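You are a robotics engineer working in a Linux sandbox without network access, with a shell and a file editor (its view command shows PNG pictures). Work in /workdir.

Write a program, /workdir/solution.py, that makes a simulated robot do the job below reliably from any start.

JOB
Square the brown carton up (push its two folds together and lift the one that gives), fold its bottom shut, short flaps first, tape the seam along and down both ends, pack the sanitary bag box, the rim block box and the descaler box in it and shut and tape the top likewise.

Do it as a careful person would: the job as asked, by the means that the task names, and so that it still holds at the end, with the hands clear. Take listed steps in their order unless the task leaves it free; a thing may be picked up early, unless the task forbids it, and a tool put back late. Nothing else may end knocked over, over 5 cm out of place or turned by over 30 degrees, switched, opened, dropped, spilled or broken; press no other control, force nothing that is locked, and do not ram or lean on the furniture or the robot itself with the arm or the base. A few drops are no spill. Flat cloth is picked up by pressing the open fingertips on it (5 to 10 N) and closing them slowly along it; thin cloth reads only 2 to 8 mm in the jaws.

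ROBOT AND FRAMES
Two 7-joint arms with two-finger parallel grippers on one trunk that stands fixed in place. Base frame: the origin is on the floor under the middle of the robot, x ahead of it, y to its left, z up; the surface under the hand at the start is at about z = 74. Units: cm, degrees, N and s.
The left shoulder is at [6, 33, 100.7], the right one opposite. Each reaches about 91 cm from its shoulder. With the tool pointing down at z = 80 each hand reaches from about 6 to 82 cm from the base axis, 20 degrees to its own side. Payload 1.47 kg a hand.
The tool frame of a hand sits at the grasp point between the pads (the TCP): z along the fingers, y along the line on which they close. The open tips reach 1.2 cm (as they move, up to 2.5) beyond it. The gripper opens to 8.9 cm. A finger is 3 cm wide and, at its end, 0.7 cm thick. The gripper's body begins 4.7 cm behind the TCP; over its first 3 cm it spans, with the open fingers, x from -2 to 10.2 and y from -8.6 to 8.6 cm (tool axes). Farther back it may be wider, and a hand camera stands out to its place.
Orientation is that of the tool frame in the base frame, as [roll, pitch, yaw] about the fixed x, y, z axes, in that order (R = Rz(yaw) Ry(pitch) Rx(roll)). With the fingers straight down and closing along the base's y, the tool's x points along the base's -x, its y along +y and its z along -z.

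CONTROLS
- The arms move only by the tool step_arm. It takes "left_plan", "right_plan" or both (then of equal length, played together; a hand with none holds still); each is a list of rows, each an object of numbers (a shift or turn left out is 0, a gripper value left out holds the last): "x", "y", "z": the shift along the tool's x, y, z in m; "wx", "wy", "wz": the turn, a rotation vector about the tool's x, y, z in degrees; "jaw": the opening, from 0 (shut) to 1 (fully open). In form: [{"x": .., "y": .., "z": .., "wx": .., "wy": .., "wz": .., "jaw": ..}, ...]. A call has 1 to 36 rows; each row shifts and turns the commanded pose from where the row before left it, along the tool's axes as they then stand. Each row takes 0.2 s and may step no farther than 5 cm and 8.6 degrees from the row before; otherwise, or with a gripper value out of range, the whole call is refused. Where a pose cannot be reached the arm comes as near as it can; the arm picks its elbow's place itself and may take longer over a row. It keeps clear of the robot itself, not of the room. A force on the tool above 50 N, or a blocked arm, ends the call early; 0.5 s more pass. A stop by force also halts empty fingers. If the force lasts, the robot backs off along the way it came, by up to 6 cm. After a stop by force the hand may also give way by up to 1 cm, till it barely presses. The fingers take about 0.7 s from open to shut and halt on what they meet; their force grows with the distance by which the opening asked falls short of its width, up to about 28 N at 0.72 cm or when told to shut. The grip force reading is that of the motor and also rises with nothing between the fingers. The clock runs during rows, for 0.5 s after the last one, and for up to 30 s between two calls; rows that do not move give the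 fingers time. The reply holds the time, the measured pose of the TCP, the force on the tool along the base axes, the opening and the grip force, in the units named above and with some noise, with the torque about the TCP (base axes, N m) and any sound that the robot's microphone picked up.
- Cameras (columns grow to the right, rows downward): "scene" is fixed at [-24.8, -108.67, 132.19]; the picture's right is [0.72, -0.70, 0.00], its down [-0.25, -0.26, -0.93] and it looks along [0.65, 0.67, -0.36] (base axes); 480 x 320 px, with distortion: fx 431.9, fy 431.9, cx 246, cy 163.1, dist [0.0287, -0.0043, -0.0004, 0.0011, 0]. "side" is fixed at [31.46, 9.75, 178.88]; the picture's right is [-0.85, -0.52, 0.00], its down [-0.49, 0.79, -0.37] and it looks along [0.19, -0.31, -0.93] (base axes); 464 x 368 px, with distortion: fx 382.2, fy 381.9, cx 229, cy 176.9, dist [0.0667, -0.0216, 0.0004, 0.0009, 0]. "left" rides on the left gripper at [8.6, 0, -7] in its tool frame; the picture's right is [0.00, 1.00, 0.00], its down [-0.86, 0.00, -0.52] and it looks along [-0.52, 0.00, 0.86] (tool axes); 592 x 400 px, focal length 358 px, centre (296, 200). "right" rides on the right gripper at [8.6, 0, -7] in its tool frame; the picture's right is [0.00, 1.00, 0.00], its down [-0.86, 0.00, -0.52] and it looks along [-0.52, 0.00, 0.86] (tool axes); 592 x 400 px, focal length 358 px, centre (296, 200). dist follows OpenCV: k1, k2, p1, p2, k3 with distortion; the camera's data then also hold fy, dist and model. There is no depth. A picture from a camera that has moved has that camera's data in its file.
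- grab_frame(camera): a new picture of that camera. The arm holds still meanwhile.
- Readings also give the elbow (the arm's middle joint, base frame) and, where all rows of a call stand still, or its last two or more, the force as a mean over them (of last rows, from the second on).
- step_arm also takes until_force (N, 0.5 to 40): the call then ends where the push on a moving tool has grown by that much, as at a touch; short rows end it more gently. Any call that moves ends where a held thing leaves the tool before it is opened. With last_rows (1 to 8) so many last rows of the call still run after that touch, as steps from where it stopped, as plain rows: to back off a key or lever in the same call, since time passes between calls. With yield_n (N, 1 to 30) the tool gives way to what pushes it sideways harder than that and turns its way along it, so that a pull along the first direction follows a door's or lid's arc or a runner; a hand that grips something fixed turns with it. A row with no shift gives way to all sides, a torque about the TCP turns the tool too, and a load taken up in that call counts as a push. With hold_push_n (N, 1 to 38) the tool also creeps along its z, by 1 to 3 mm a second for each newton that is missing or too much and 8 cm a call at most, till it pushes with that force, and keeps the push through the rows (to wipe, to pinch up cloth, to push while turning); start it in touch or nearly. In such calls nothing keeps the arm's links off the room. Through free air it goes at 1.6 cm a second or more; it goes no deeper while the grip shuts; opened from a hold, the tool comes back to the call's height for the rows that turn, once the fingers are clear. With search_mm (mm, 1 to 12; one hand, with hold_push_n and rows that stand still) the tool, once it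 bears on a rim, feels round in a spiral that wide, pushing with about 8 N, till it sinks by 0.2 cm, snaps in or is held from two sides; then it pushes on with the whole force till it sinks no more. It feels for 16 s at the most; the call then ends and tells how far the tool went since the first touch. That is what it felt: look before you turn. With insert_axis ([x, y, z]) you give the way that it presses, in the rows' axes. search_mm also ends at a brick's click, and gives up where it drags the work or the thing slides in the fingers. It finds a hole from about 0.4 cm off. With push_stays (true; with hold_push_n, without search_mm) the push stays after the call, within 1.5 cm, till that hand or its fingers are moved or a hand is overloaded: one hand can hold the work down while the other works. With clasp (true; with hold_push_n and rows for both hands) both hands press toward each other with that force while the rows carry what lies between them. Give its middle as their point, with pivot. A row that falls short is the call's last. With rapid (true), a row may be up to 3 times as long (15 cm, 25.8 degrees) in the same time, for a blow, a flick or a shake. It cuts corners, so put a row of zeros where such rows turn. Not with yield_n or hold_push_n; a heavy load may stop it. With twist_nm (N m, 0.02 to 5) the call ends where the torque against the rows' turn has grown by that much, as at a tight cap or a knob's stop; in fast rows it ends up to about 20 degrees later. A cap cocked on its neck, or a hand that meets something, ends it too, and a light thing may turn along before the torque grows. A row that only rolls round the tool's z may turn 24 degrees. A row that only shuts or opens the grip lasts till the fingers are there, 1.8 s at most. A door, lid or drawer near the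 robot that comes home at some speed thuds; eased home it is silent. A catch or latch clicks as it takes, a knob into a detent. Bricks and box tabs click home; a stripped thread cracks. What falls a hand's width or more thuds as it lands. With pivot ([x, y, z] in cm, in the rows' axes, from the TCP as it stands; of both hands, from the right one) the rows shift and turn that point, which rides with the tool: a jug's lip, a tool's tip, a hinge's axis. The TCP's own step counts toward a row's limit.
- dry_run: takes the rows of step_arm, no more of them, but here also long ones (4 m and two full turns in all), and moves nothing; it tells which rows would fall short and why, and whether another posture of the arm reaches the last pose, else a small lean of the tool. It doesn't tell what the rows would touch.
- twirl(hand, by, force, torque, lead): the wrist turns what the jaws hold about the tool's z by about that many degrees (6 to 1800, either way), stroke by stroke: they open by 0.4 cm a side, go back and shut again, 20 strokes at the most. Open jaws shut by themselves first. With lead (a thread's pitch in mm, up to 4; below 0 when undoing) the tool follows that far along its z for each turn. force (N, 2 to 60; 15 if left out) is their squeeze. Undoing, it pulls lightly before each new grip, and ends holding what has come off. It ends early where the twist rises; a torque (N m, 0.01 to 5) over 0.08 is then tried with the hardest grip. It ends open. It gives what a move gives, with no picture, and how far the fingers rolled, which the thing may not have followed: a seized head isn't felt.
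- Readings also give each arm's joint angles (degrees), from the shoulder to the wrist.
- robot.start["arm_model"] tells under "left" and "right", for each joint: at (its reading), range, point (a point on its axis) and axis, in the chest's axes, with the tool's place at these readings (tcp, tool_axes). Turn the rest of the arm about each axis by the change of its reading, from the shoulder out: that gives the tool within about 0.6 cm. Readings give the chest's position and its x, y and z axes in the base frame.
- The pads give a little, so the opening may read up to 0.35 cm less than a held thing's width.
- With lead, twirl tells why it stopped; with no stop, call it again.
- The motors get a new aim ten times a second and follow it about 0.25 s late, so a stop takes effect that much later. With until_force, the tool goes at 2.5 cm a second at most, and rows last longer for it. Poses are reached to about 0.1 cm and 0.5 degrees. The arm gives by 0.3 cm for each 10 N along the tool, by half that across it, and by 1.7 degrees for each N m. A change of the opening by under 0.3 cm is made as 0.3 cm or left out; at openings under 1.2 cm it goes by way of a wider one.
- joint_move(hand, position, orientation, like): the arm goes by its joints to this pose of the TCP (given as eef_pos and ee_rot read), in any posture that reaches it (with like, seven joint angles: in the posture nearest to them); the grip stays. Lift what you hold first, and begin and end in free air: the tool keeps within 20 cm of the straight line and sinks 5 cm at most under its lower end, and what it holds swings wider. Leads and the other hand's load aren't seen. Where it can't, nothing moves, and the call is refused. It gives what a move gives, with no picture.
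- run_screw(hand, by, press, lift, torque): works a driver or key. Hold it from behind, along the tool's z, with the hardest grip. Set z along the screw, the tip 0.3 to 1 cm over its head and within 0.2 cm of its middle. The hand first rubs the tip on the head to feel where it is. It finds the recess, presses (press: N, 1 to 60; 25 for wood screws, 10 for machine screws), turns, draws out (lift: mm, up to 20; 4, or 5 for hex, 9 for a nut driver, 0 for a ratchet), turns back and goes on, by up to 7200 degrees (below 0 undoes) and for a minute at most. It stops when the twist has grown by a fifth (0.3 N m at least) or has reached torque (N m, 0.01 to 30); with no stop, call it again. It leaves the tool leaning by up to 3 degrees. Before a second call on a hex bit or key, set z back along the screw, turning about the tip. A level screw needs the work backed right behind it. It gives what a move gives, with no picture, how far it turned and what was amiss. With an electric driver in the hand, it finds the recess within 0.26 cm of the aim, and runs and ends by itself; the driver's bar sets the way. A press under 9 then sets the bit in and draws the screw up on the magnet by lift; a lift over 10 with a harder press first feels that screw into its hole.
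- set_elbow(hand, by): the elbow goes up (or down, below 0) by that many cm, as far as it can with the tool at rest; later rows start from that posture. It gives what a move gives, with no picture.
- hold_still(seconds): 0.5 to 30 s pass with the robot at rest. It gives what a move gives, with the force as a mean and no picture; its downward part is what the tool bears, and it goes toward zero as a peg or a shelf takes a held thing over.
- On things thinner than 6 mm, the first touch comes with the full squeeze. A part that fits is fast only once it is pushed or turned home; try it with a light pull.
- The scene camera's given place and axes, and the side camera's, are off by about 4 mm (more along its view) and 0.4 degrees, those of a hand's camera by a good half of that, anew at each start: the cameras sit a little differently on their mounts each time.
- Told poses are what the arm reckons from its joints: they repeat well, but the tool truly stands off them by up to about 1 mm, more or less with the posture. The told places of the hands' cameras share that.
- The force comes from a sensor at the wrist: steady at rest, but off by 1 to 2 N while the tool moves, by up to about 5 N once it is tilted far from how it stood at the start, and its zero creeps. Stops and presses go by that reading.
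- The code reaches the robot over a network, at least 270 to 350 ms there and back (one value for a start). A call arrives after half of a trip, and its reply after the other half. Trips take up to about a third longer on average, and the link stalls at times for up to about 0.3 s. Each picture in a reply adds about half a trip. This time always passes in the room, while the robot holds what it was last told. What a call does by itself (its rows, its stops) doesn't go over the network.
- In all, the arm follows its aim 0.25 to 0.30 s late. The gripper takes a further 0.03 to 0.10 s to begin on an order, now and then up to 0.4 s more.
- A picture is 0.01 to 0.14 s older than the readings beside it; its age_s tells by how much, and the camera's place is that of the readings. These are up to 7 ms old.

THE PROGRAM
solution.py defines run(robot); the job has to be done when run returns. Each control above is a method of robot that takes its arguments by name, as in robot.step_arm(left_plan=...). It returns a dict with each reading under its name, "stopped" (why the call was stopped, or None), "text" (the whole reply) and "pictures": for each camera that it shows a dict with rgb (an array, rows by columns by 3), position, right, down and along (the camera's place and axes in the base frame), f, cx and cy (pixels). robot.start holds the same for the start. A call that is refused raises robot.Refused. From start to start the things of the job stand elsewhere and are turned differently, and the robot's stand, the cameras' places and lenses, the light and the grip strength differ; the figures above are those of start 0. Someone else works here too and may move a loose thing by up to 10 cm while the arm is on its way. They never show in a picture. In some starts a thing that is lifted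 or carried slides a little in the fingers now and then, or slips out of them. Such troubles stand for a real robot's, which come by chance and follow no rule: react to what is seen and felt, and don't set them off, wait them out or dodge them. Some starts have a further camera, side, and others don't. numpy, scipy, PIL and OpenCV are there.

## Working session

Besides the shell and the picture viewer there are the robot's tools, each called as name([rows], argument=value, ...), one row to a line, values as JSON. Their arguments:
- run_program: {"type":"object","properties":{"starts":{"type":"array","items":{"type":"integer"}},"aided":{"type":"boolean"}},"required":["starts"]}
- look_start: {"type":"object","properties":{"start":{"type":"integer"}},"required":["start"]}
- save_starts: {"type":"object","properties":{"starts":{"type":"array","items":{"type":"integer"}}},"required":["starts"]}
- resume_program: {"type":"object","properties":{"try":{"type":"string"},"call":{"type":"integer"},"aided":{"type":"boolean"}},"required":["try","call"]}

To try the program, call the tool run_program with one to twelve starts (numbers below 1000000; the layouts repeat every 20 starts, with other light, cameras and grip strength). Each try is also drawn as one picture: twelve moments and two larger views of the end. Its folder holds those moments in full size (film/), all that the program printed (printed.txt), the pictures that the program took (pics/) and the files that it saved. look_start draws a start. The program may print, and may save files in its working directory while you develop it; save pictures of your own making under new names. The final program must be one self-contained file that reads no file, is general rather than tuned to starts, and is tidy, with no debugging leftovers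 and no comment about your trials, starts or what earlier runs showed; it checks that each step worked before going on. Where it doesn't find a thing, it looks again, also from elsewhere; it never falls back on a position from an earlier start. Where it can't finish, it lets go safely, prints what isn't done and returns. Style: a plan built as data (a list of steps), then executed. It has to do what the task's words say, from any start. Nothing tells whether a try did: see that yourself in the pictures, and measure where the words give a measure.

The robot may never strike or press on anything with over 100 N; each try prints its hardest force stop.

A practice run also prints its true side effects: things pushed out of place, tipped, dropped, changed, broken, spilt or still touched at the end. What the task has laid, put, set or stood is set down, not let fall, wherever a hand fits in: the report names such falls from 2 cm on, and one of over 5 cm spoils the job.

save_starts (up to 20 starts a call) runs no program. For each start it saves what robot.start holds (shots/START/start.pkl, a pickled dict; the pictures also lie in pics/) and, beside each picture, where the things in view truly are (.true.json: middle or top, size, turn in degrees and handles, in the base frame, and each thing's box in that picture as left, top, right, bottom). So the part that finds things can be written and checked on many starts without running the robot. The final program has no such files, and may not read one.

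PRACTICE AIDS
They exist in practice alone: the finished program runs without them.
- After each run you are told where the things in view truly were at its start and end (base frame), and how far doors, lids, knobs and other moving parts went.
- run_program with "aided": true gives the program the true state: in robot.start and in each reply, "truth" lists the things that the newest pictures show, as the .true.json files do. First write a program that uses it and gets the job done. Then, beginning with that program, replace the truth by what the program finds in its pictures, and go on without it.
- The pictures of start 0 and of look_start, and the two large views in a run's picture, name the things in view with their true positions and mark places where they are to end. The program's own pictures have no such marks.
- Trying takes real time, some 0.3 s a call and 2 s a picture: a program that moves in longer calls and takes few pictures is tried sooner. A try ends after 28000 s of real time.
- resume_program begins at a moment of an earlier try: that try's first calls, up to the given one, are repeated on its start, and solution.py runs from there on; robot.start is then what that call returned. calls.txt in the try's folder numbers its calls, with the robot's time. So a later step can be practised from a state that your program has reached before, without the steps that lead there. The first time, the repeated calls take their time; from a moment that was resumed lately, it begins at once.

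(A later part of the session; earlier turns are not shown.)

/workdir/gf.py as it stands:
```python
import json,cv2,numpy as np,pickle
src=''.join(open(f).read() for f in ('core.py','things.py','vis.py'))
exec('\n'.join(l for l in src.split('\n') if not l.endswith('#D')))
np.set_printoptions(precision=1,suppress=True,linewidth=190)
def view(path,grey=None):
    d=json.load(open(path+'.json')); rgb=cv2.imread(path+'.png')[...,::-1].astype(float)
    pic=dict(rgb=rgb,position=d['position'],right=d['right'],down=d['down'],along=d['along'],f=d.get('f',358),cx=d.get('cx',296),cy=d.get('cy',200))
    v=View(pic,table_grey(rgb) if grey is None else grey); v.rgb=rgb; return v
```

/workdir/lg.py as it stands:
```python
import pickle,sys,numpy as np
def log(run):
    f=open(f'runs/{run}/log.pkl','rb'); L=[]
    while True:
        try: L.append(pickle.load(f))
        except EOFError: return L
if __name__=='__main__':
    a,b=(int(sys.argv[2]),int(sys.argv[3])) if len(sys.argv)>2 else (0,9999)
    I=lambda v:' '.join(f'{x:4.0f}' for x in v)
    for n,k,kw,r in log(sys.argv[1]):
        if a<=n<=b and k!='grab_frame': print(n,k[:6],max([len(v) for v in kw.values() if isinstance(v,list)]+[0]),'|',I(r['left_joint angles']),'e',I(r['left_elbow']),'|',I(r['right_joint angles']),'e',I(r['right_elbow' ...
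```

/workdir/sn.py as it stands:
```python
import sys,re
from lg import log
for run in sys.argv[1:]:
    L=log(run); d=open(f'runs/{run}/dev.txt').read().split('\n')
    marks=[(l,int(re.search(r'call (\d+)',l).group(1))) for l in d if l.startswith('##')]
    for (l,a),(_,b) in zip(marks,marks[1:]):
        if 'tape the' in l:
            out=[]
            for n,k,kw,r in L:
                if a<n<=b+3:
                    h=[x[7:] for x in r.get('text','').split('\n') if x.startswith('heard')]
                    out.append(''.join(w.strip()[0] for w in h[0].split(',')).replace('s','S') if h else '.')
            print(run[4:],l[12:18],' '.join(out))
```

```bash
cd /workdir; python3 ew.py 068_start6; python3 sn.py 068_start6; grep -E "^   \((-12, -[2-5]|12.2, -[1-9])" runs/068_start6/dev.txt | cut -c1-110
```

```text
start6 bottom . r . r r . r . rr . . r . rr . rr . r . r . . . . . . . S .
start6 bottom . r . r r . r . rr . . r . rr . rr . r . r . . S . . . . .
start6 bottom . r . r r . r . rr . . rr . rr . rr . r . r r S . . . . .
start6 bottom . r . r r . r . rr . . r . rr . rr . r . r . S . . . . .
start6 bottom . r . r r . r . rr . . r . rr . rr . r . r . S . . . . .
   (-12, -2.45, 6) [0. 0.] at [-13.2  -0.1  -2.5] F [-6.4  0.7  0.3] Ty -0.18 L 14.5 box[0.1 0. ] 0 gun0 rip
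   (-12, -2.45, 6) [0.3 0. ] at [-13.1  -0.1  -2.5] F [-6.8  0.7  0.4] Ty -0.19 L 14.1 box[0.1 0. ] -0 gun-0 
   (12.2, -1.7500000000000002, 60) [0.4 0.2] at [13.2 -0.3 -2.2] F [ 7.  -0.3  0.7] Ty -0.25 L 15.0 box[-0.1 -
   (12.2, -1.7500000000000002, 50) [0.4 0.2] at [13.2 -0.2 -2.1] F [ 6.3 -0.6  0.6] Ty -0.05 L 15.4 box[-0.1 -
   (-12, -3.05, 6) [0. 0.] at [-13.   -0.1  -3. ] F [-5.4  0.6 -0.2] Ty -0.23 L 12.7 box[0.3 0.1] 0 gun1 rip
   (-12, -3.05, 6) [0.5 0. ] at [-12.8  -0.1  -3. ] F [-6.5  0.9 -0.4] Ty -0.23 L 12.2 box[0.5 0.1] 1 gun1 
   (12.2, -2.3499999999999996, 60) [0.6 0.1] at [13.6 -0.2 -2.7] F [ 7.  -0.2  0. ] Ty -0.09 L 15.0 box[ 0.2 -
   (12.2, -2.3499999999999996, 50) [0.6 0.1] at [13.5 -0.2 -2.7] F [ 5.7 -0.6 -1.4] Ty -0.23 L 14.7 box[ 0.2 -
   (-12, -3.65, 6) [0. 0.] at [-13.    0.1  -3.5] F [-5.9  0.5  0.2] Ty -0.17 L 12.6 box[0.3 0. ] -0 gun0 rip
   (-12, -3.65, 6) [0.3 0. ] at [-12.8   0.1  -3.5] F [-6.2  0.5 -0.8] Ty -0.17 L 12.2 box[0.5 0.2] 1 gun1 
   (12.2, -2.9499999999999997, 60) [ 0.5 -0.1] at [13.5 -0.3 -3.5] F [ 6.8 -0.5  0.6] Ty -0.12 L 15.3 box[ 0.2
   (12.2, -2.9499999999999997, 50) [ 0.5 -0.1] at [13.5 -0.2 -3.4] F [ 5.3 -0.4 -0.9] Ty -0.17 L 15.8 box[ 0.2
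   (-12, -4.15, 6) [0. 0.] at [-13.1   0.1  -4.2] F [-6.1  0.7 -0.5] Ty -0.18 L 13.2 box[0.3 0. ] 0 gun1 rip
   (-12, -4.15, 6) [0.3 0. ] at [-12.8   0.1  -4.3] F [-6.4  0.4 -0.8] Ty -0.13 L 12.8 box[0.5 0.2] 1 gun1 
   (12.2, -3.4499999999999997, 60) [0.5 0.1] at [13.6 -0.2 -4. ] F [ 8.1 -0.5  0.3] Ty -0.17 L 14.8 box[0.3 0.
   (12.2, -3.4499999999999997, 50) [0.5 0.1] at [13.6 -0.2 -3.9] F [ 5.5 -0.9 -1. ] Ty -0.17 L 14.6 box[0.3 0.
   (-12, -4.55, 6) [0. 0.] at [-13.1  -0.2  -4.3] F [-6.3  0.7 -0.4] Ty -0.12 L 13.5 box[0.3 0.1] -0 gun2 rip
   (-12, -4.55, 6) [0.3 0. ] at [-12.9  -0.2  -4.3] F [-7.2  0.7 -0.6] Ty -0.16 L 13.2 box[0.3 0.1] 0 gun1 
   (12.2, -3.8499999999999996, 60) [ 0.6 -0. ] at [13.5 -0.2 -4.3] F [ 7.5 -0.9 -0.2] Ty -0.2 L 15.9 box[ 0.3 
   (12.2, -3.8499999999999996, 50) [ 0.6 -0. ] at [13.4 -0.2 -4.2] F [ 5.4 -0.9 -1.1] Ty -0.21 L 15.0 box[ 0.3
```

View /workdir/v/a.png

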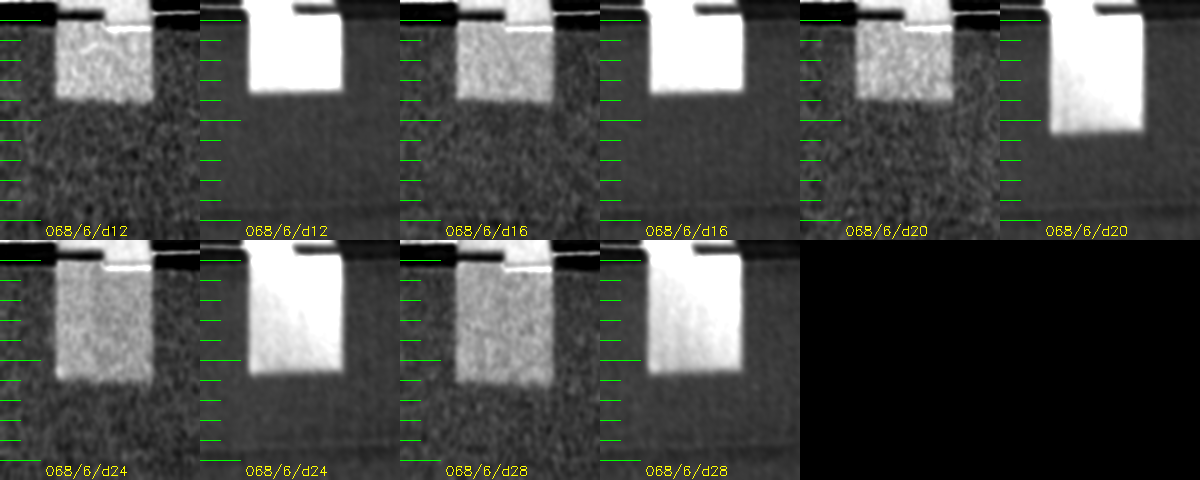

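```bash
cd /workdir; ls; wc -l core.py things.py vis.py steps.py dev.py t.py t_full.py; cat mk.sh; cat t_full.py; cat t.py
```

```text
__pycache__
bp.py
cl.py
core.py
cs.py
data
dev.py
ew.py
gf.py
gl.py
gt.py
hv.py
ih.py
ikt.py
k1.py
k2.py
ka.sh
kg.py
ko.py
kp.py
ks.py
kv.sh
kw.py
last.sh
lay.py
lg.py
lib0.py
mk.sh
mont.py
old
pics
prim.py
pv.sh
runs
shots
sn.py
solution.py
start0
steps.py
t.py
t_full.py
things.py
tt.py
v
vis.py
vt.py
vt2.py
  322 core.py
  120 things.py
  254 vis.py
  809 steps.py
   88 dev.py
    7 t.py
    2 t_full.py
 1602 total
cd /workdir; cat core.py things.py vis.py steps.py dev.py > solution.py
if [ -n "$1" ]; then python3 -c "
import sys;print('STATE=pickle.loads(%r)'%open(sys.argv[1],'rb').read())" runs/$1*/state$2.pkl >> solution.py; echo "RESUME=('$1',$2)" >> solution.py; fi
cat t.py >> solution.py; python3 -m py_compile solution.py; python3 -m pyflakes solution.py 2>/dev/null; date
def run(robot):
    job=Dev(robot); execute(job,PLAN); print('t',round(job.arms.reply['clock']),job.state())
def run(robot):
    global FAR,NEAR
    job=Dev(robot); job.load(*RESUME); job.gun_place=lying_gun(job.gun.middle,job.gun.yaw); steps=closing('bottom')
    for i,D in enumerate((2.2,2.8,3.4,3.9,4.3)):
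        FAR,NEAR=-(D+0.25),-(D-0.45)
        for st in (steps[2:7] if i==0 else steps[1:7]): attempt(job,st.name,st.action)
        attempt(job,'check',check_seam)
```

```bash
cd /workdir; cat core.py
```

```text
"""Squares a flat carton up, shuts and tapes its bottom, packs three boxes in it, and shuts and tapes its top."""
import contextlib
import copy
import re
from collections import Counter, namedtuple

import cv2
import numpy as np
from scipy.optimize import least_squares
from scipy.spatial.transform import Rotation

HANDS = ('left', 'right')
UP = np.array([0.0, 0.0, 1.0])
TABLE = 74.0

# The carton, between the middles of its boards (cm).
LONG, SHORT, BOARD = 24.35, 17.35, 0.35
HALF_WALL, FLAP = 5.05, 8.55
REACH = HALF_WALL + FLAP
FLOOR = 2 * BOARD

# The carton's place, and the heading of its seam, at which both arms reach all of it.
WORK_SPOT, SEAM_YAW = (44, -20.5), 240

# How far to the left the elbow may stand out, where a wall may be.
ELBOW_ROOM = 42

# Each box's colour and size, and where along the seam it is set down in the carton and then pushed to.
GOODS = {'sanitary bag box': ('pink', (13.0, 5.5, 2.8), -2.0, -7.5),
         'rim block box': ('blue', (10.0, 5.2, 4.0), 2.5, 7.5),
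         'descaler box': ('green', (8.5, 4.6, 4.6), 0.0, 0.0)}


class Trouble(Exception):
    """A step did not come out as it should."""


class OutOfReach(Trouble):
    """A hand fell short of its goal."""


# ---------------------------------------------------------------- geometry

def vec(*values):
    return np.array(values, float)


def unit(v):
    return np.asarray(v, float) / np.linalg.norm(v)


def cos_sin(degrees):
    return np.cos(np.radians(degrees)), np.sin(np.radians(degrees))


def heading(degrees):
    return vec(*cos_sin(degrees), 0)


def bearing(v):
    return np.degrees(np.arctan2(v[1], v[0]))


def wrap(degrees, period=360):
    return (degrees + period / 2) % period - period / 2


def turn(axis, degrees):
    return cv2.Rodrigues(unit(axis) * np.radians(degrees))[0]


def axes(z, x):
    """Tool axes with the fingers along z and the camera toward x."""
    z = unit(z)
    x = unit(x - z * (x @ z))
    return np.column_stack([x, np.cross(z, x), z])


def roll_pitch_yaw(frame):
    yaw = bearing(frame[:, 0])
    rest = turn(UP, -yaw) @ frame
    return [float(bearing((rest[1, 1], -rest[1, 2]))), float(bearing((rest[0, 0], -rest[2, 0]))), float(yaw)]


def at_height(point, height):
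    return vec(point[0], point[1], TABLE + height)


def between(keys, count):
    """The keys, with so many even steps from each to the next."""
    keys = np.array(keys, float)
    return [a + (b - a) * k / count for a, b in zip(keys, keys[1:]) for k in range(1, count + 1)]


def tip_length(jaw):
    return np.interp(jaw, [0, 0.5, 0.8, 1], [2.4, 2.35, 1.85, 1.2])


def finger_pose(tip, frame, jaw):
    """The pose that puts the fingertips' edge, on the side away from the camera, at tip."""
    return tip - frame @ vec(-1.5, 0, tip_length(jaw)), frame, jaw


def side_hand(tip, out, lean, roll=0, jaw=0.55):
    """Fingers down and leaning toward out, camera outward, swung about out by roll."""
    c, s = cos_sin(lean)
    return finger_pose(tip, turn(out, roll) @ axes(-UP * c - out * s, out), jaw)


def low_hand(tip, out, lean, jaw=0):
    """Fingers leaning toward out, camera on top."""
    c, s = cos_sin(lean)
    return finger_pose(tip, axes(-UP * c - out * s, -out), jaw)


def camera_pose(place, along, down):
    """The tool pose that puts the hand's camera at place."""
    along = unit(along)
    down = unit(down - along * (down @ along))
    mount = np.column_stack([vec(0, 1, 0), vec(-0.856, 0, -0.517), vec(-0.517, 0, 0.856)])
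    frame = Rotation.from_matrix(np.column_stack([np.cross(down, along), down, along]) @ mount.T).as_matrix()
    return place - frame @ vec(8.6, 0, -7), frame, None


def aimed(place, target):
    """The tool pose that puts the hand's camera at place, facing target, with the hand on the robot's side of it."""
    return camera_pose(place, target - place, vec(-1, 0, 0))


def shifted(pose, by, jaw=None):
    return pose[0] + by, pose[1], jaw


def raised(pose, height):
    """The pose, lifted to that height over the table if it is lower."""
    return shifted(pose, max(0, TABLE + height - pose[0][2]) * UP)


def span(a, b, step, swing):
    """How many steps of so many cm and degrees lead from one pose to another."""
    angle = np.degrees(np.linalg.norm(cv2.Rodrigues(a[1].T @ b[1])[0]))
    return max(1, int(np.ceil(max(np.linalg.norm(b[0] - a[0]) / step, angle / swing) - 1e-6)))


def cut(a, b, count):
    """So many even steps from one pose to another."""
    rotation = Rotation.from_matrix(a[1].T @ b[1]).as_rotvec()
    return [(a[0] + (b[0] - a[0]) * k, a[1] @ cv2.Rodrigues(rotation * k)[0], b[2]) for k in np.arange(1, count + 1) / count]


def both(poses):
    """Splits a list of (left pose, right pose) into the two hands' ways."""
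    return dict(zip(HANDS, map(list, zip(*poses))))


# ---------------------------------------------------------------- the arms

class Chain:
    """One arm's joints, to foresee how a way turns them."""

    def __init__(self, model, chest, chest_axes):
        self.rest = vec(*model['at'])
        self.low, self.high = np.array(model['range'], float).T
        self.points = np.array(model['point']) @ chest_axes + chest
        self.axes = np.array([unit(a) for a in model['axis']]) @ chest_axes
        self.tcp = vec(*model['tcp']) @ chest_axes + chest
        self.frame = (np.array(model['tool_axes']) @ chest_axes).T

    def forward(self, q):
        R, t, points, directions = np.eye(3), np.zeros(3), [], []
        for point, axis, angle in zip(self.points, self.axes, q - self.rest):
            points.append(R @ point + t)
            directions.append(R @ axis)
            step = turn(axis, angle)
            t, R = t + R @ (point - step @ point), R @ step
        return R @ self.tcp + t, R @ self.frame, np.array(points), np.array(directions)

    def follow(self, pose, q, free=np.ones(7)):
        """The joint angles near q that reach the pose, and what they miss it by."""
        for _ in range(40):
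            p, R, points, directions = self.forward(q)
            error = np.r_[pose[0] - p, 20 * cv2.Rodrigues(pose[1] @ R.T)[0].ravel()]
            if np.linalg.norm(error) < 0.05:
                break
            J = np.vstack([np.cross(directions, p - points).T, 20 * directions.T]) * free
            change = np.degrees(J.T @ np.linalg.solve(J @ J.T + 0.5 * np.eye(6), error))
            q = np.clip(q + change * min(1, 15 / np.abs(change).max()), self.low, self.high)
        return q, np.linalg.norm(error)

    def posture(self, pose, way=()):
        """Joint angles with the elbow up and in that reach the pose and stay clear of their limits along the way from there."""
        def cost(q):
            total, least, jerk, side = 0.2 * abs(q[1]) + 0.2 * abs(q[2]) + 15 * (q[5] < 0), np.inf, 0, ELBOW_ROOM
            for ahead in poses:
                before, (q, miss) = q, self.follow(ahead, q)
                if miss > 3:
                    return 1000 + total
                least, jerk = np.minimum(least, np.minimum(q - self.low, self.high - q)), max(jerk, *np.abs(q - before)[3:])
                points, directions = self.forward(q)[2:]
                total, side = total + 10 * miss, max(side, points[3, 1] + 10 * directions[3, 1])
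            return total + np.maximum(0, 40 - least).sum() + 2 * max(0, jerk - 10) + 12 * (side - ELBOW_ROOM)

        poses = [pose] + [p for leg in zip([pose, *way], way) for p in cut(*leg, span(*leg, 4, 8))]
        wrists = [(0, 70), (-90, 70), (90, 70)] + [(0, -50)] * bool(way)
        seeds = [vec(20, 10, swivel, 110, *wrist, roll)
                 for swivel in ((0, -35, 35) if way else (0,)) for wrist in wrists for roll in (0, -110, 110)]
        found = sorted((self.follow(pose, seed, vec(1, 1, 0, 1, 1, 1, 1)) for seed in seeds), key=lambda t: t[1])
        return min({tuple(q // 5): q for q, miss in found if miss < found[0][1] + 0.1}.values(), key=cost)


class Arms:
    """Moves the hands through poses (position, axes, jaw) given in the base frame."""

    def __init__(self, robot, model):
        self.robot = robot
        self.reply = robot.hold_still(seconds=0.5)
        chest, chest_axes = vec(*self.reply['chest position']), np.array(self.reply['chest axes'])
        self.chains = {h: Chain(model[h], chest, chest_axes) for h in HANDS}
        self.aim = {h: self.pose(h) for h in HANDS}
        self.sounds = ''
        self.laden = set()

    def pose(self, hand):
        frame = Rotation.from_euler('xyz', self.reply[hand + '_ee_rot'], degrees=True).as_matrix()
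        return vec(*self.reply[hand + '_eef_pos']), frame, None

    def joints(self, hand):
        return vec(*self.reply[hand + '_joint angles'])

    def force(self, hand):
        return vec(*self.reply[hand + '_contact_force'])

    def opening(self, hand):
        return self.reply[hand + '_gripper_width']

    def wait(self, seconds=0.5):
        self.reply = self.robot.hold_still(seconds=seconds)

    def grip(self, **jaws):
        self.reply = self.robot.step_arm(**{h + '_plan': [{'jaw': float(j)}] for h, j in jaws.items()})

    def track(self, ways, step, swing):
        """The hands' ways, cut into equally many poses that lie one row apart."""
        tracks = {h: [self.aim[h]] for h in ways}
        for i in range(max(map(len, ways.values()))):
            legs = {h: (tracks[h][-1], way[min(i, len(way) - 1)]) for h, way in ways.items()}
            count = max(span(*leg, step, swing) for leg in legs.values())
            for h, leg in legs.items():
                tracks[h] += cut(*leg, count)
        return tracks

    @staticmethod
    def row(a, b):
        values = [*a[1].T @ (b[0] - a[0]) / 100, *Rotation.from_matrix(a[1].T @ b[1]).as_rotvec(degrees=True)]
        row = dict(zip(('x', 'y', 'z', 'wx', 'wy', 'wz'), map(float, values)))
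        return row if b[2] is None else {**row, 'jaw': float(b[2])}

    def go(self, step=4.0, swing=8.0, touch=None, clasp=None, **ways):
        """Takes each named hand through its pose or poses. With touch, tells whether it met something;
        with clasp, the hands press toward each other with that force."""
        ways = {h: [way] if isinstance(way, tuple) else list(way) for h, way in ways.items()}
        tracks = self.track(ways, step, swing)
        extra = {'until_force': touch} if touch else {'clasp': True, 'hold_push_n': clasp} if clasp else {}
        self.sounds = ''
        while len(next(iter(tracks.values()))) > 1:
            plans = {h + '_plan': [self.row(a, b) for a, b in zip(t, t[1:37])] for h, t in tracks.items()}
            self.reply = self.robot.step_arm(**plans, **extra)
            self.sounds += ' '.join(line for line in self.reply['text'].split('\n') if line.startswith('heard'))
            stop = self.reply['stopped']
            if not stop:
                tracks = {h: t[36:] or t[-1:] for h, t in tracks.items()}
                continue
            idle = {h: [self.aim[h]] for h in HANDS if h not in ways}
            self.aim = {h: self.pose(h) for h in HANDS}
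            if touch and 'as was asked' in stop:
                return True
            if 'left the tool' not in stop or any(h + ' hand' in stop for h in self.laden):
                raise Trouble('a move was stopped: ' + stop)
            done = int(re.search(r'row (\d+)', stop).group(1)) if 'row ' in stop else 36
            ways = {**idle, **{h: t[done:] or t[-1:] for h, t in tracks.items()}}
            tracks = self.track(ways, step, swing)
        self.settle({h: way[-1] for h, way in ways.items()})
        return False

    def settle(self, goals):
        """Checks that the hands came to their goals, but for what they give under load."""
        short = []
        for h, goal in goals.items():
            here, load = self.pose(h), np.linalg.norm(self.force(h))
            miss = np.linalg.norm(here[0] - goal[0]) - 0.1 * load
            twist = np.degrees(Rotation.from_matrix(here[1].T @ goal[1]).magnitude()) - 0.5 * load
            self.aim[h] = here if miss > 0.4 or twist > 2 else goal
            if miss > 1.5 or twist > 6:
                short.append(f'the {h} hand fell short by {miss:.1f} cm and {twist:.0f} degrees')
        if short:
            raise OutOfReach(' and '.join(short))

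    def travel(self, **goals):
        """Moves straight through free air to the goals, turning the hands the way that keeps their joints in range."""
        ways = {}
        for h, goal in goals.items():
            chain, start, q = self.chains[h], self.aim[h][0], self.joints(h)
            change = chain.posture(goal) - q
            ways[h] = [(start + k * (goal[0] - start), chain.forward(q + k * change)[1], goal[2])
                       for k in np.arange(1, 6) / 6] + [goal]
        self.go(step=5.0, swing=8.3, **ways)

    def swing(self, hand, goal, way=()):
        """Moves by the joints, high over the things, into a posture that suits the way that is to follow."""
        try:
            self.reply = self.robot.joint_move(hand=hand, position=goal[0].tolist(), orientation=roll_pitch_yaw(goal[1]),
                                               like=self.chains[hand].posture(goal, way).tolist())
        except self.robot.Refused as refusal:  #D
            print('   refused', hand, self.joints(hand), self.chains[hand].posture(goal, way), str(refusal)[:200])  #D
            self.travel(**{hand: goal})  #D
            return  #D
        except self.robot.Refused:
            self.travel(**{hand: goal})
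            return
        self.aim[hand] = self.pose(hand)
        if self.reply['stopped']:
            raise OutOfReach('a move was stopped: ' + self.reply['stopped'])
```

```bash
cd /workdir; cat things.py
```

```text
# ---------------------------------------------------------------- the things

CORNERS = np.array([(x, y, z) for x in (0, 1) for y in (0, 1) for z in (0, 1)], float)
CIRCLE = np.array([heading(a) for a in range(0, 360, 12)])


def block(low, high):
    return vec(*low) + CORNERS * (vec(*high) - vec(*low))


def cylinder(top, radius, depth):
    return np.vstack([top + radius * CIRCLE, top + radius * CIRCLE - depth * UP])


# The tape gun's axes run from its handle to its roller, to its left, and up as it lies.
ROLLER, HUB, GUN_HEIGHT = vec(14.15, -5.05, 0), vec(3.65, 0.8, 2.4), 2.9
HANDLE = block((-15.2, -2.8, -1.45), (-2.3, -0.7, 1.45))
GUN = {'red': [HANDLE, cylinder(HUB, 3.75, 0)], 'gun': [HANDLE, cylinder(HUB, 5.45, 4.8)]}
# Upside down, its plate hides all but these parts.
GUN_BACK = {'red': [block((-15.2, -2.8, -1.45), (-4.5, -0.7, 1.45)), cylinder(HUB - 4.8 * UP, 3.75, 0)[2:14]]}
GUN_END = vec(-12.3, -1.75, 0)
GUN_GRASP = vec(-5.2, -1.75, 0.3), axes(turn((0, 1, 0), -44) @ -UP, vec(1, 0, 0))
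FLAT_SIZE = vec(41.2, 27.2, 1.2)


class Solid:
    """A rigid thing: its shape (convex bodies by colour, in its own axes) at some place."""

    stance = 'flat'

    def __init__(self, shape, middle, frame, size=None):
        self.shape, self.middle, self.frame, self.size = shape, middle, frame, size
        self.e, self.yaw = frame[:, 0], bearing(frame[:, 0])

    @classmethod
    def box(cls, colour, size, foot, yaw):
        size = vec(*size)
        return cls({colour: [block(-size / 2, size / 2)]}, foot + size[2] / 2 * UP, turn(UP, yaw), size)

    def point(self, local):
        return self.middle + local @ self.frame.T

    def bodies(self):
        return {colour: [self.point(body) for body in bodies] for colour, bodies in self.shape.items()}

    def placed(self, middle, frame):
        return Solid(self.shape, middle, frame, self.size)

    def hand_at(self, grasp, jaw=None):
        """The hand's pose for a grasp that is given in the thing's own axes."""
        return self.point(grasp[0]), self.frame @ grasp[1], jaw

    def grasp_of(self, pose):
        return (pose[0] - self.middle) @ self.frame, self.frame.T @ pose[1]

    def refit(self, views, loose=1.0):
        """The thing as the views show it, slid and turned on its foot."""
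        return fit(views, lambda x, y, a: self.placed(self.middle + vec(x, y, 0), turn(UP, a) @ self.frame),
                   (0, 0, 0), loose * vec(1.5, 1.5, 8))


def lying_gun(point, yaw, upside_down=False):
    if upside_down:
        return Solid(GUN_BACK, at_height(point, GUN_HEIGHT - 0.2), turn(UP, yaw) @ turn((0, 1, 0), -4) @ turn((1, 0, 0), 180))
    return Solid(GUN, at_height(point, GUN_HEIGHT), turn(UP, yaw))


def flat_carton(x, y, yaw):
    """The carton while it lies flat; e runs from its left fold to its right one."""
    return Solid.box('brown', FLAT_SIZE, vec(x, y, TABLE), yaw)


class Carton:
    """The opened carton, 'lying' on its front wall, 'standing' on its open top flaps or 'upright' on its shut
    bottom. e runs along the front wall, angle is that between it and the left wall, and flaps tells how far
    the near, right, far and left flap of the upper end are folded in."""

    def __init__(self, stance, x, y, yaw, angle=90.0, flaps=(0, 0, 0, 0)):
        self.stance, self.yaw, self.angle, self.flaps = stance, yaw, angle, vec(*flaps)
        c, s = cos_sin(angle)
        height = {'lying': (BOARD + SHORT * s) / 2, 'standing': REACH, 'upright': HALF_WALL + BOARD / 2}[stance]
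        self.middle, self.e, self.near = vec(x, y, TABLE + height), heading(yaw), heading(yaw - 90)
        self.n, self.up = (UP, self.near) if stance == 'lying' else (-self.near, UP)
        self.side = c * self.e + s * self.n

    def point(self, along, across, height=0.0):
        """along and across run from -1 to 1 between the walls; height is toward the upper end, in cm."""
        return self.middle + along * LONG / 2 * self.e + across * SHORT / 2 * self.side + height * self.up

    def rim(self, along, across, height):
        """A point over the upper end of the walls, in cm along e and toward the robot."""
        return self.middle + along * self.e + across * self.near + (HALF_WALL + height) * UP

    def local(self, points):
        """Points in cm along e and toward the robot, from the carton's middle."""
        return (points - self.middle) @ np.array([self.e, self.near]).T

    def bodies(self):
        corners = np.array([self.point(1.014 * a, 1.02 * b) for a, b in ((-1, -1), (1, -1), (1, 1), (-1, 1), (-1, -1))])
        c, s = cos_sin(self.angle)
        slant = s * self.e - c * self.n
        foot = -(HALF_WALL + BOARD / 2 if self.stance == 'upright' else REACH) * self.up
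        bodies = [corners + foot] if self.stance == 'upright' else []
        for i, out in enumerate((-self.n, slant, self.n, -slant)):
            c, s = cos_sin(self.flaps[i])
            hinge = corners[i:i + 2] + (HALF_WALL - BOARD * (i % 2)) * self.up
            edge = 0.985 * hinge + 0.015 * hinge[::-1] + FLAP * (c * self.up - s * out)
            bodies += [np.vstack([hinge, corners[i:i + 2] + foot]), np.vstack([hinge, edge])]
        return {'brown': bodies}

    def folded(self, *flaps):
        return Carton(self.stance, *self.middle[:2], self.yaw, self.angle, flaps)

    def refit(self, views, loose=1.0):
        """The carton as the views show it."""
        spread = loose * vec(1.5, 1.5, 4, 8, *[3 if self.stance == 'lying' else 8] * 4)
        return fit(views, lambda x, y, yaw, angle, *flaps: Carton(self.stance, x, y, yaw, angle, flaps),
                   (*self.middle[:2], self.yaw, self.angle, *self.flaps), spread)
```

```bash
cd /workdir; cat vis.py
```

```text
# ---------------------------------------------------------------- seeing

# Each colour's range of hue, and the tint from which on it counts where it is pale and where it is deep.
COLOURS = {'brown': (25, 73, 0.14, 0.18), 'red': (-8, 30, 0.2, 0.5), 'gun': (-8, 73, 0.42, 0.45),
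           'pink': (-70, -8, 0.11, 0.4), 'green': (120, 200, 0.12, 0.4), 'blue': (200, 262, 0.2, 0.4)}

# The fingers, the gripper with its camera, and the wrist, in the tool's axes.
HAND_SHAPE = [block((-2, -5, -4), (2, 5, 2.6)), block((-6, -8, -12), (11.5, 8, -3)), block((-6, -6, -30), (6, 6, -12))]


def table_grey(rgb):
    """The colour that a camera gives to the grey table."""
    pixels = rgb.reshape(-1, 3) + 1.0
    high, low = pixels.max(1), pixels.min(1)
    grey = pixels[(low > 0.7 * high) & (low > 70) & (high < 250)]
    return np.median(grey / grey.mean(1, keepdims=True), 0)


class View:
    """A hand camera's picture, with each pixel's hue and tint against the table's grey."""

    def __init__(self, picture, grey):
        self.place, self.focus = vec(*picture['position']), picture['f']
        self.frame = np.array([picture['right'], picture['down'], picture['along']], float)
        self.centre = vec(picture['cx'] - 0.5, picture['cy'] - 0.5)
        red, green, blue = cv2.split(cv2.GaussianBlur(picture['rgb'] / grey, (0, 0), 0.8) + 3)
        warm, yellow = np.log(red / green), np.log(green / blue)
        self.hue, self.tint = wrap(np.degrees(np.arctan2(yellow, warm)) - 100) + 100, np.hypot(warm, yellow)
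        self.known = (np.maximum(np.maximum(red, green), blue) > 45).astype(np.uint8)
        self.maps = {}
        self.rgb = picture['rgb']  #D

    def remounted(self, error):
        """The view from a camera that sits off by error: cm along and degrees about its axes."""
        view = copy.copy(self)
        view.place = self.place + error[:3] @ self.frame
        view.frame = cv2.Rodrigues(np.radians(error[3:]))[0] @ self.frame
        return view

    def project(self, points):
        local = (points - self.place) @ self.frame.T
        return self.centre + self.focus * local[..., :2] / np.maximum(local[..., 2:], 1.0)

    def ground(self, pixels, height):
        """Where the rays through the pixels meet the level of that height over the table."""
        rays = np.c_[(pixels - self.centre) / self.focus, np.ones(len(pixels))] @ self.frame
        return self.place + rays * (TABLE + height - self.place[2]) / rays[:, 2:]

    def holds(self, point, margin):
        column, row = self.project(point)
        return margin < column < self.known.shape[1] - margin and margin < row < self.known.shape[0] - margin

    def outline(self, bodies):
        """The pixels that convex bodies, each given by its corners, cover."""
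        mask = np.zeros_like(self.known)
        for corners in bodies:
            cv2.fillConvexPoly(mask, cv2.convexHull((self.project(corners) * 16).astype(np.int32)), 1, shift=4)
        return mask

    def hide(self, bodies):
        ahead = [body for body in bodies if ((body - self.place) @ self.frame[2]).max() > 1]
        self.known[self.outline(ahead) > 0] = 0

    def evidence(self, colour):
        """From 1 where a pixel has the colour to -1 where it has not; 0 where it tells nothing."""
        if colour not in self.maps:
            first, last, pale, deep = COLOURS[colour]
            tint = self.tint * ((self.hue > first) & (self.hue < last))
            edge = np.clip(0.5 * cv2.dilate(tint, np.ones((7, 7))), pale, deep)
            self.maps[colour] = (np.clip(2 * (tint / edge - 1), -1, 1) * self.known).astype(np.float32)
        return self.maps[colour]

    def colour(self, points):
        """The mean colour at those points, as a vector whose direction is the hue and whose length is the tint."""
        columns, rows = np.clip(np.round(self.project(points)), 0, vec(*self.known.shape[::-1]) - 1).astype(int).T
        return np.mean(self.tint[rows, columns] * cos_sin(self.hue[rows, columns]), 1)

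    def patches(self, colour, height):
        """The colour's patches, each as points at that height over the table."""
        mask = cv2.morphologyEx((self.evidence(colour) > 0).astype(np.uint8), cv2.MORPH_CLOSE, np.ones((5, 5)))
        count, labels, stats, _ = cv2.connectedComponentsWithStats(cv2.erode(mask, np.ones((3, 3))))
        return [self.ground(np.argwhere(labels == i)[:, ::-1], height) for i in range(1, count) if stats[i, 4] >= 150]


def support(views, thing, colours=COLOURS):
    """How much the views speak for the thing being as it is given."""
    return sum(cv2.sumElems(cv2.copyTo(view.evidence(colour), view.outline(bodies)))[0]
               for colour, bodies in thing.bodies().items() if colour in colours for view in views)


def agreement(views, thing):
    """The share of the thing's outline that is filled with its first colour, less what spills out around it."""
    area = miss = 0
    colour, bodies = next(iter(thing.bodies().items()))
    for view in views:
        inside, evidence = view.outline(bodies), view.evidence(colour)
        around = cv2.dilate(inside, np.ones((21, 21))) > inside
        filled = cv2.morphologyEx(evidence, cv2.MORPH_CLOSE, np.ones((9, 9)))
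        area += np.count_nonzero(inside & view.known)
        miss += np.count_nonzero(filled[inside > 0] < 0) + np.count_nonzero(evidence[around] > 0)
    return 1 - miss / area if area > 300 else 0.0


def fit(views, make, guess, spread):
    """The thing make(*values) that the views support best, sought around a guess."""
    guess, spread = vec(*guess), vec(*spread)
    random, mean, scatter = np.random.default_rng(0), np.zeros(len(guess)), np.eye(len(guess))
    for _ in range(12 + 5 * len(guess)):
        tries = random.multivariate_normal(mean, scatter, 32)
        scores = [support(views, make(*guess + spread * t)) - 10 * t @ t for t in tries]
        best = tries[np.argsort(scores)[-8:]]
        scatter = 0.6 * scatter + 0.4 * (best - mean).T @ (best - mean) / len(best)
        mean = best.mean(0)
    thing = make(*guess + spread * mean)
    thing.agreement = agreement(views, thing)
    return thing


def best_of(things, least, enough=1.0):
    """The first thing that agrees well enough with the views, else the best one; None if that one is poor."""
    best = None
    for thing in things:
        if thing.agreement > (best.agreement if best else least):
            best = thing
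        if thing.agreement > enough:
            break
    return best


def largest_patches(views, colour, height, count=4):
    """The middle and the long axis's heading of each of the colour's largest patches."""
    patches = sorted((patch for view in views for patch in view.patches(colour, height)), key=len, reverse=True)
    return [(patch.mean(0), bearing(np.linalg.eigh(np.cov(patch[:, :2].T))[1][:, 1])) for patch in patches[:count]]


def spot_good(views, name, floor=0.0):
    """One of the goods, on whichever of its long faces it lies, or None."""
    def on_either_face(middle, yaw):
        wide, tall = (Solid.box(colour, size, at_height(middle, floor), yaw).refit(views, 1.5)
                      for size in ((length, width, height), (length, height, width)))
        return tall if tall.agreement > wide.agreement + 0.04 else wide

    colour, (length, width, height) = GOODS[name][:2]
    return best_of((on_either_face(*patch) for patch in largest_patches(views, colour, floor + height / 2)), 0.6, 0.75)


def spot_gun(views):
    """The tape gun as it lies on the table, either side up, or None."""
    guesses = []
    for middle, _ in largest_patches(views, 'red', 1.5 * GUN_HEIGHT):
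        for yaw in range(0, 360, 12):
            for upside_down in (False, True):
                parts = lying_gun((0, 0), yaw, upside_down).bodies()['red']
                guesses += [lying_gun(middle - part.mean(0), yaw, upside_down) for part in parts]
    guesses.sort(key=lambda gun: -support(views, gun, ['red']))
    return best_of((gun.refit(views) for gun in guesses[:4]), 0.7, 0.85)


def spot_carton(views, expected, stances):
    """The carton as it is expected, else wherever it is in one of the stances; or None."""
    found = [expected.refit(views)] if expected else []
    if found and found[0].agreement > 0.9:
        return found[0]
    if expected and expected.stance in ('standing', 'upright'):
        found += [expected.folded(near, short, far, short).refit(views, 1.5).refit(views)
                  for near, short, far in ((0, 0, 0), (0, 65, 0), (35, 70, 0), (55, 80, 55), (90, 90, 90))]
    flaps = getattr(expected, 'flaps', (0, 0, 0, 0))
    for (x, y, _), _ in largest_patches(views, 'brown', 4, 1):
        for stance in stances:
            for yaw in (240, 270, 300):
                guess = (flat_carton(x, y, yaw) if stance == 'flat' else
                         Carton(stance, x, y, yaw, 50) if stance == 'lying' else Carton(stance, x, y, yaw, 80, flaps))
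                found.append(guess.refit(views, 2.5).refit(views))
    return best_of(found, 0.8)


class Eyes:
    """The two hand cameras."""

    def __init__(self, robot, arms):
        self.robot, self.arms = robot, arms
        self.grey, self.error, self.views = {}, {h: np.zeros(6) for h in HANDS}, []

    def look(self, hand):
        picture = self.robot.grab_frame(camera=hand)['pictures'][hand]
        if hand not in self.grey:
            self.grey[hand] = table_grey(picture['rgb'])
        view = View(picture, self.grey[hand]).remounted(self.error[hand])
        other = HANDS[hand == 'left']
        place, frame, _ = self.arms.pose(other)
        parts = [place + part @ frame.T for part in HAND_SHAPE]
        elbow = vec(*self.arms.reply[other + '_elbow']) + block((-6, -6, -6), (6, 6, 6))
        view.hide(parts + [np.vstack([parts[-1][::2], elbow])])
        return view

    def look_from(self, **poses):
        """Pictures from those poses, or from as near to them as the hands get."""
        for h, pose in poses.items():
            with contextlib.suppress(OutOfReach):
                self.arms.swing(h, pose)
        self.arms.grip(**{h: 1 for h in poses})
        return [self.look(h) for h in poses]

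    def seek(self, name, spot, point, hands=HANDS, aside=30):
        """What spot finds in views from high up on either side of a point, and from elsewhere if need be.
        The left hand stays well ahead, so that its elbow does not stand out to the side."""
        for ahead, wider, height in ((0, 0, 53), (-7, -10, 60), (4, 5, 48)):
            places = {'left': vec(56 + ahead, 4.5 + wider, TABLE + height),
                      'right': vec(np.clip(point[0], 44, 54) + ahead, np.clip(point[1] - aside - wider, -62, -27), TABLE + height)}
            self.views = self.look_from(**{h: aimed(places[h], at_height(point, 9)) for h in hands})
            thing = spot(self.views)
            if thing:
                return thing
        raise Trouble(f'the {name} is not to be seen')

    def calibrate(self, hand, views, things):
        """Finds how the camera sits off from how the same things appear in views with the hand turned."""
        marks = [HUB if thing.shape is GUN else thing.size * UP / 2 for thing in things]
        sightings = []
        for view in views:
            for i, thing in enumerate(things):
                seen = thing.refit([view], 0.5)
                if seen.agreement > 0.75 and view.holds(seen.point(marks[i]), 35):
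                    sightings.append((view, i, view.project(seen.point(marks[i]))))

        def misses(values):
            points = [t.point(m) + vec(*d, 0) for t, m, d in zip(things, marks, values[6:].reshape(-1, 2))]
            pixels = [(view.remounted(values[:6]).project(points[i]) - pixel) / 0.7 for view, i, pixel in sightings]
            return np.concatenate([values[:6] / 0.25, values[6:] / 10, *pixels])

        error = least_squares(misses, np.zeros(6 + 2 * len(things)), loss='soft_l1').x[:6]
        print('cal', hand, len(sightings), error.round(2), np.abs(misses(least_squares(misses, np.zeros(6 + 2 * len(things)), loss='soft_l1').x)[6:]).max().round(1))  #D
        if np.abs(error).max() < 1:
            self.error[hand] = self.error[hand] + error
            return [view.remounted(error) for view in views]
        return views

    def in_hand(self, hand, thing, grasp):
        """How a thing, taken with that grasp, sits in the fingers now; None if it is not there."""
        view = self.look(hand)
        pose = place, tool, _ = self.arms.pose(hand)
        frame = tool @ grasp[1].T

        def make(x, y, z, pitch):
            swung = turn(tool[:, 1], pitch) @ frame
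            return thing.placed(place + tool @ vec(x, y, z) - swung @ grasp[0], swung)

        held = fit([view], make, (0, 0, 0, 0), (0.7, 0.15, 0.7, 4))
        self.held = held  #D
        point, frame = held.grasp_of(pose)
        between_pads = point - frame[:, 1] * ((point - grasp[0]) @ frame[:, 1])
        return (between_pads, frame) if held.agreement > 0.7 else None
```

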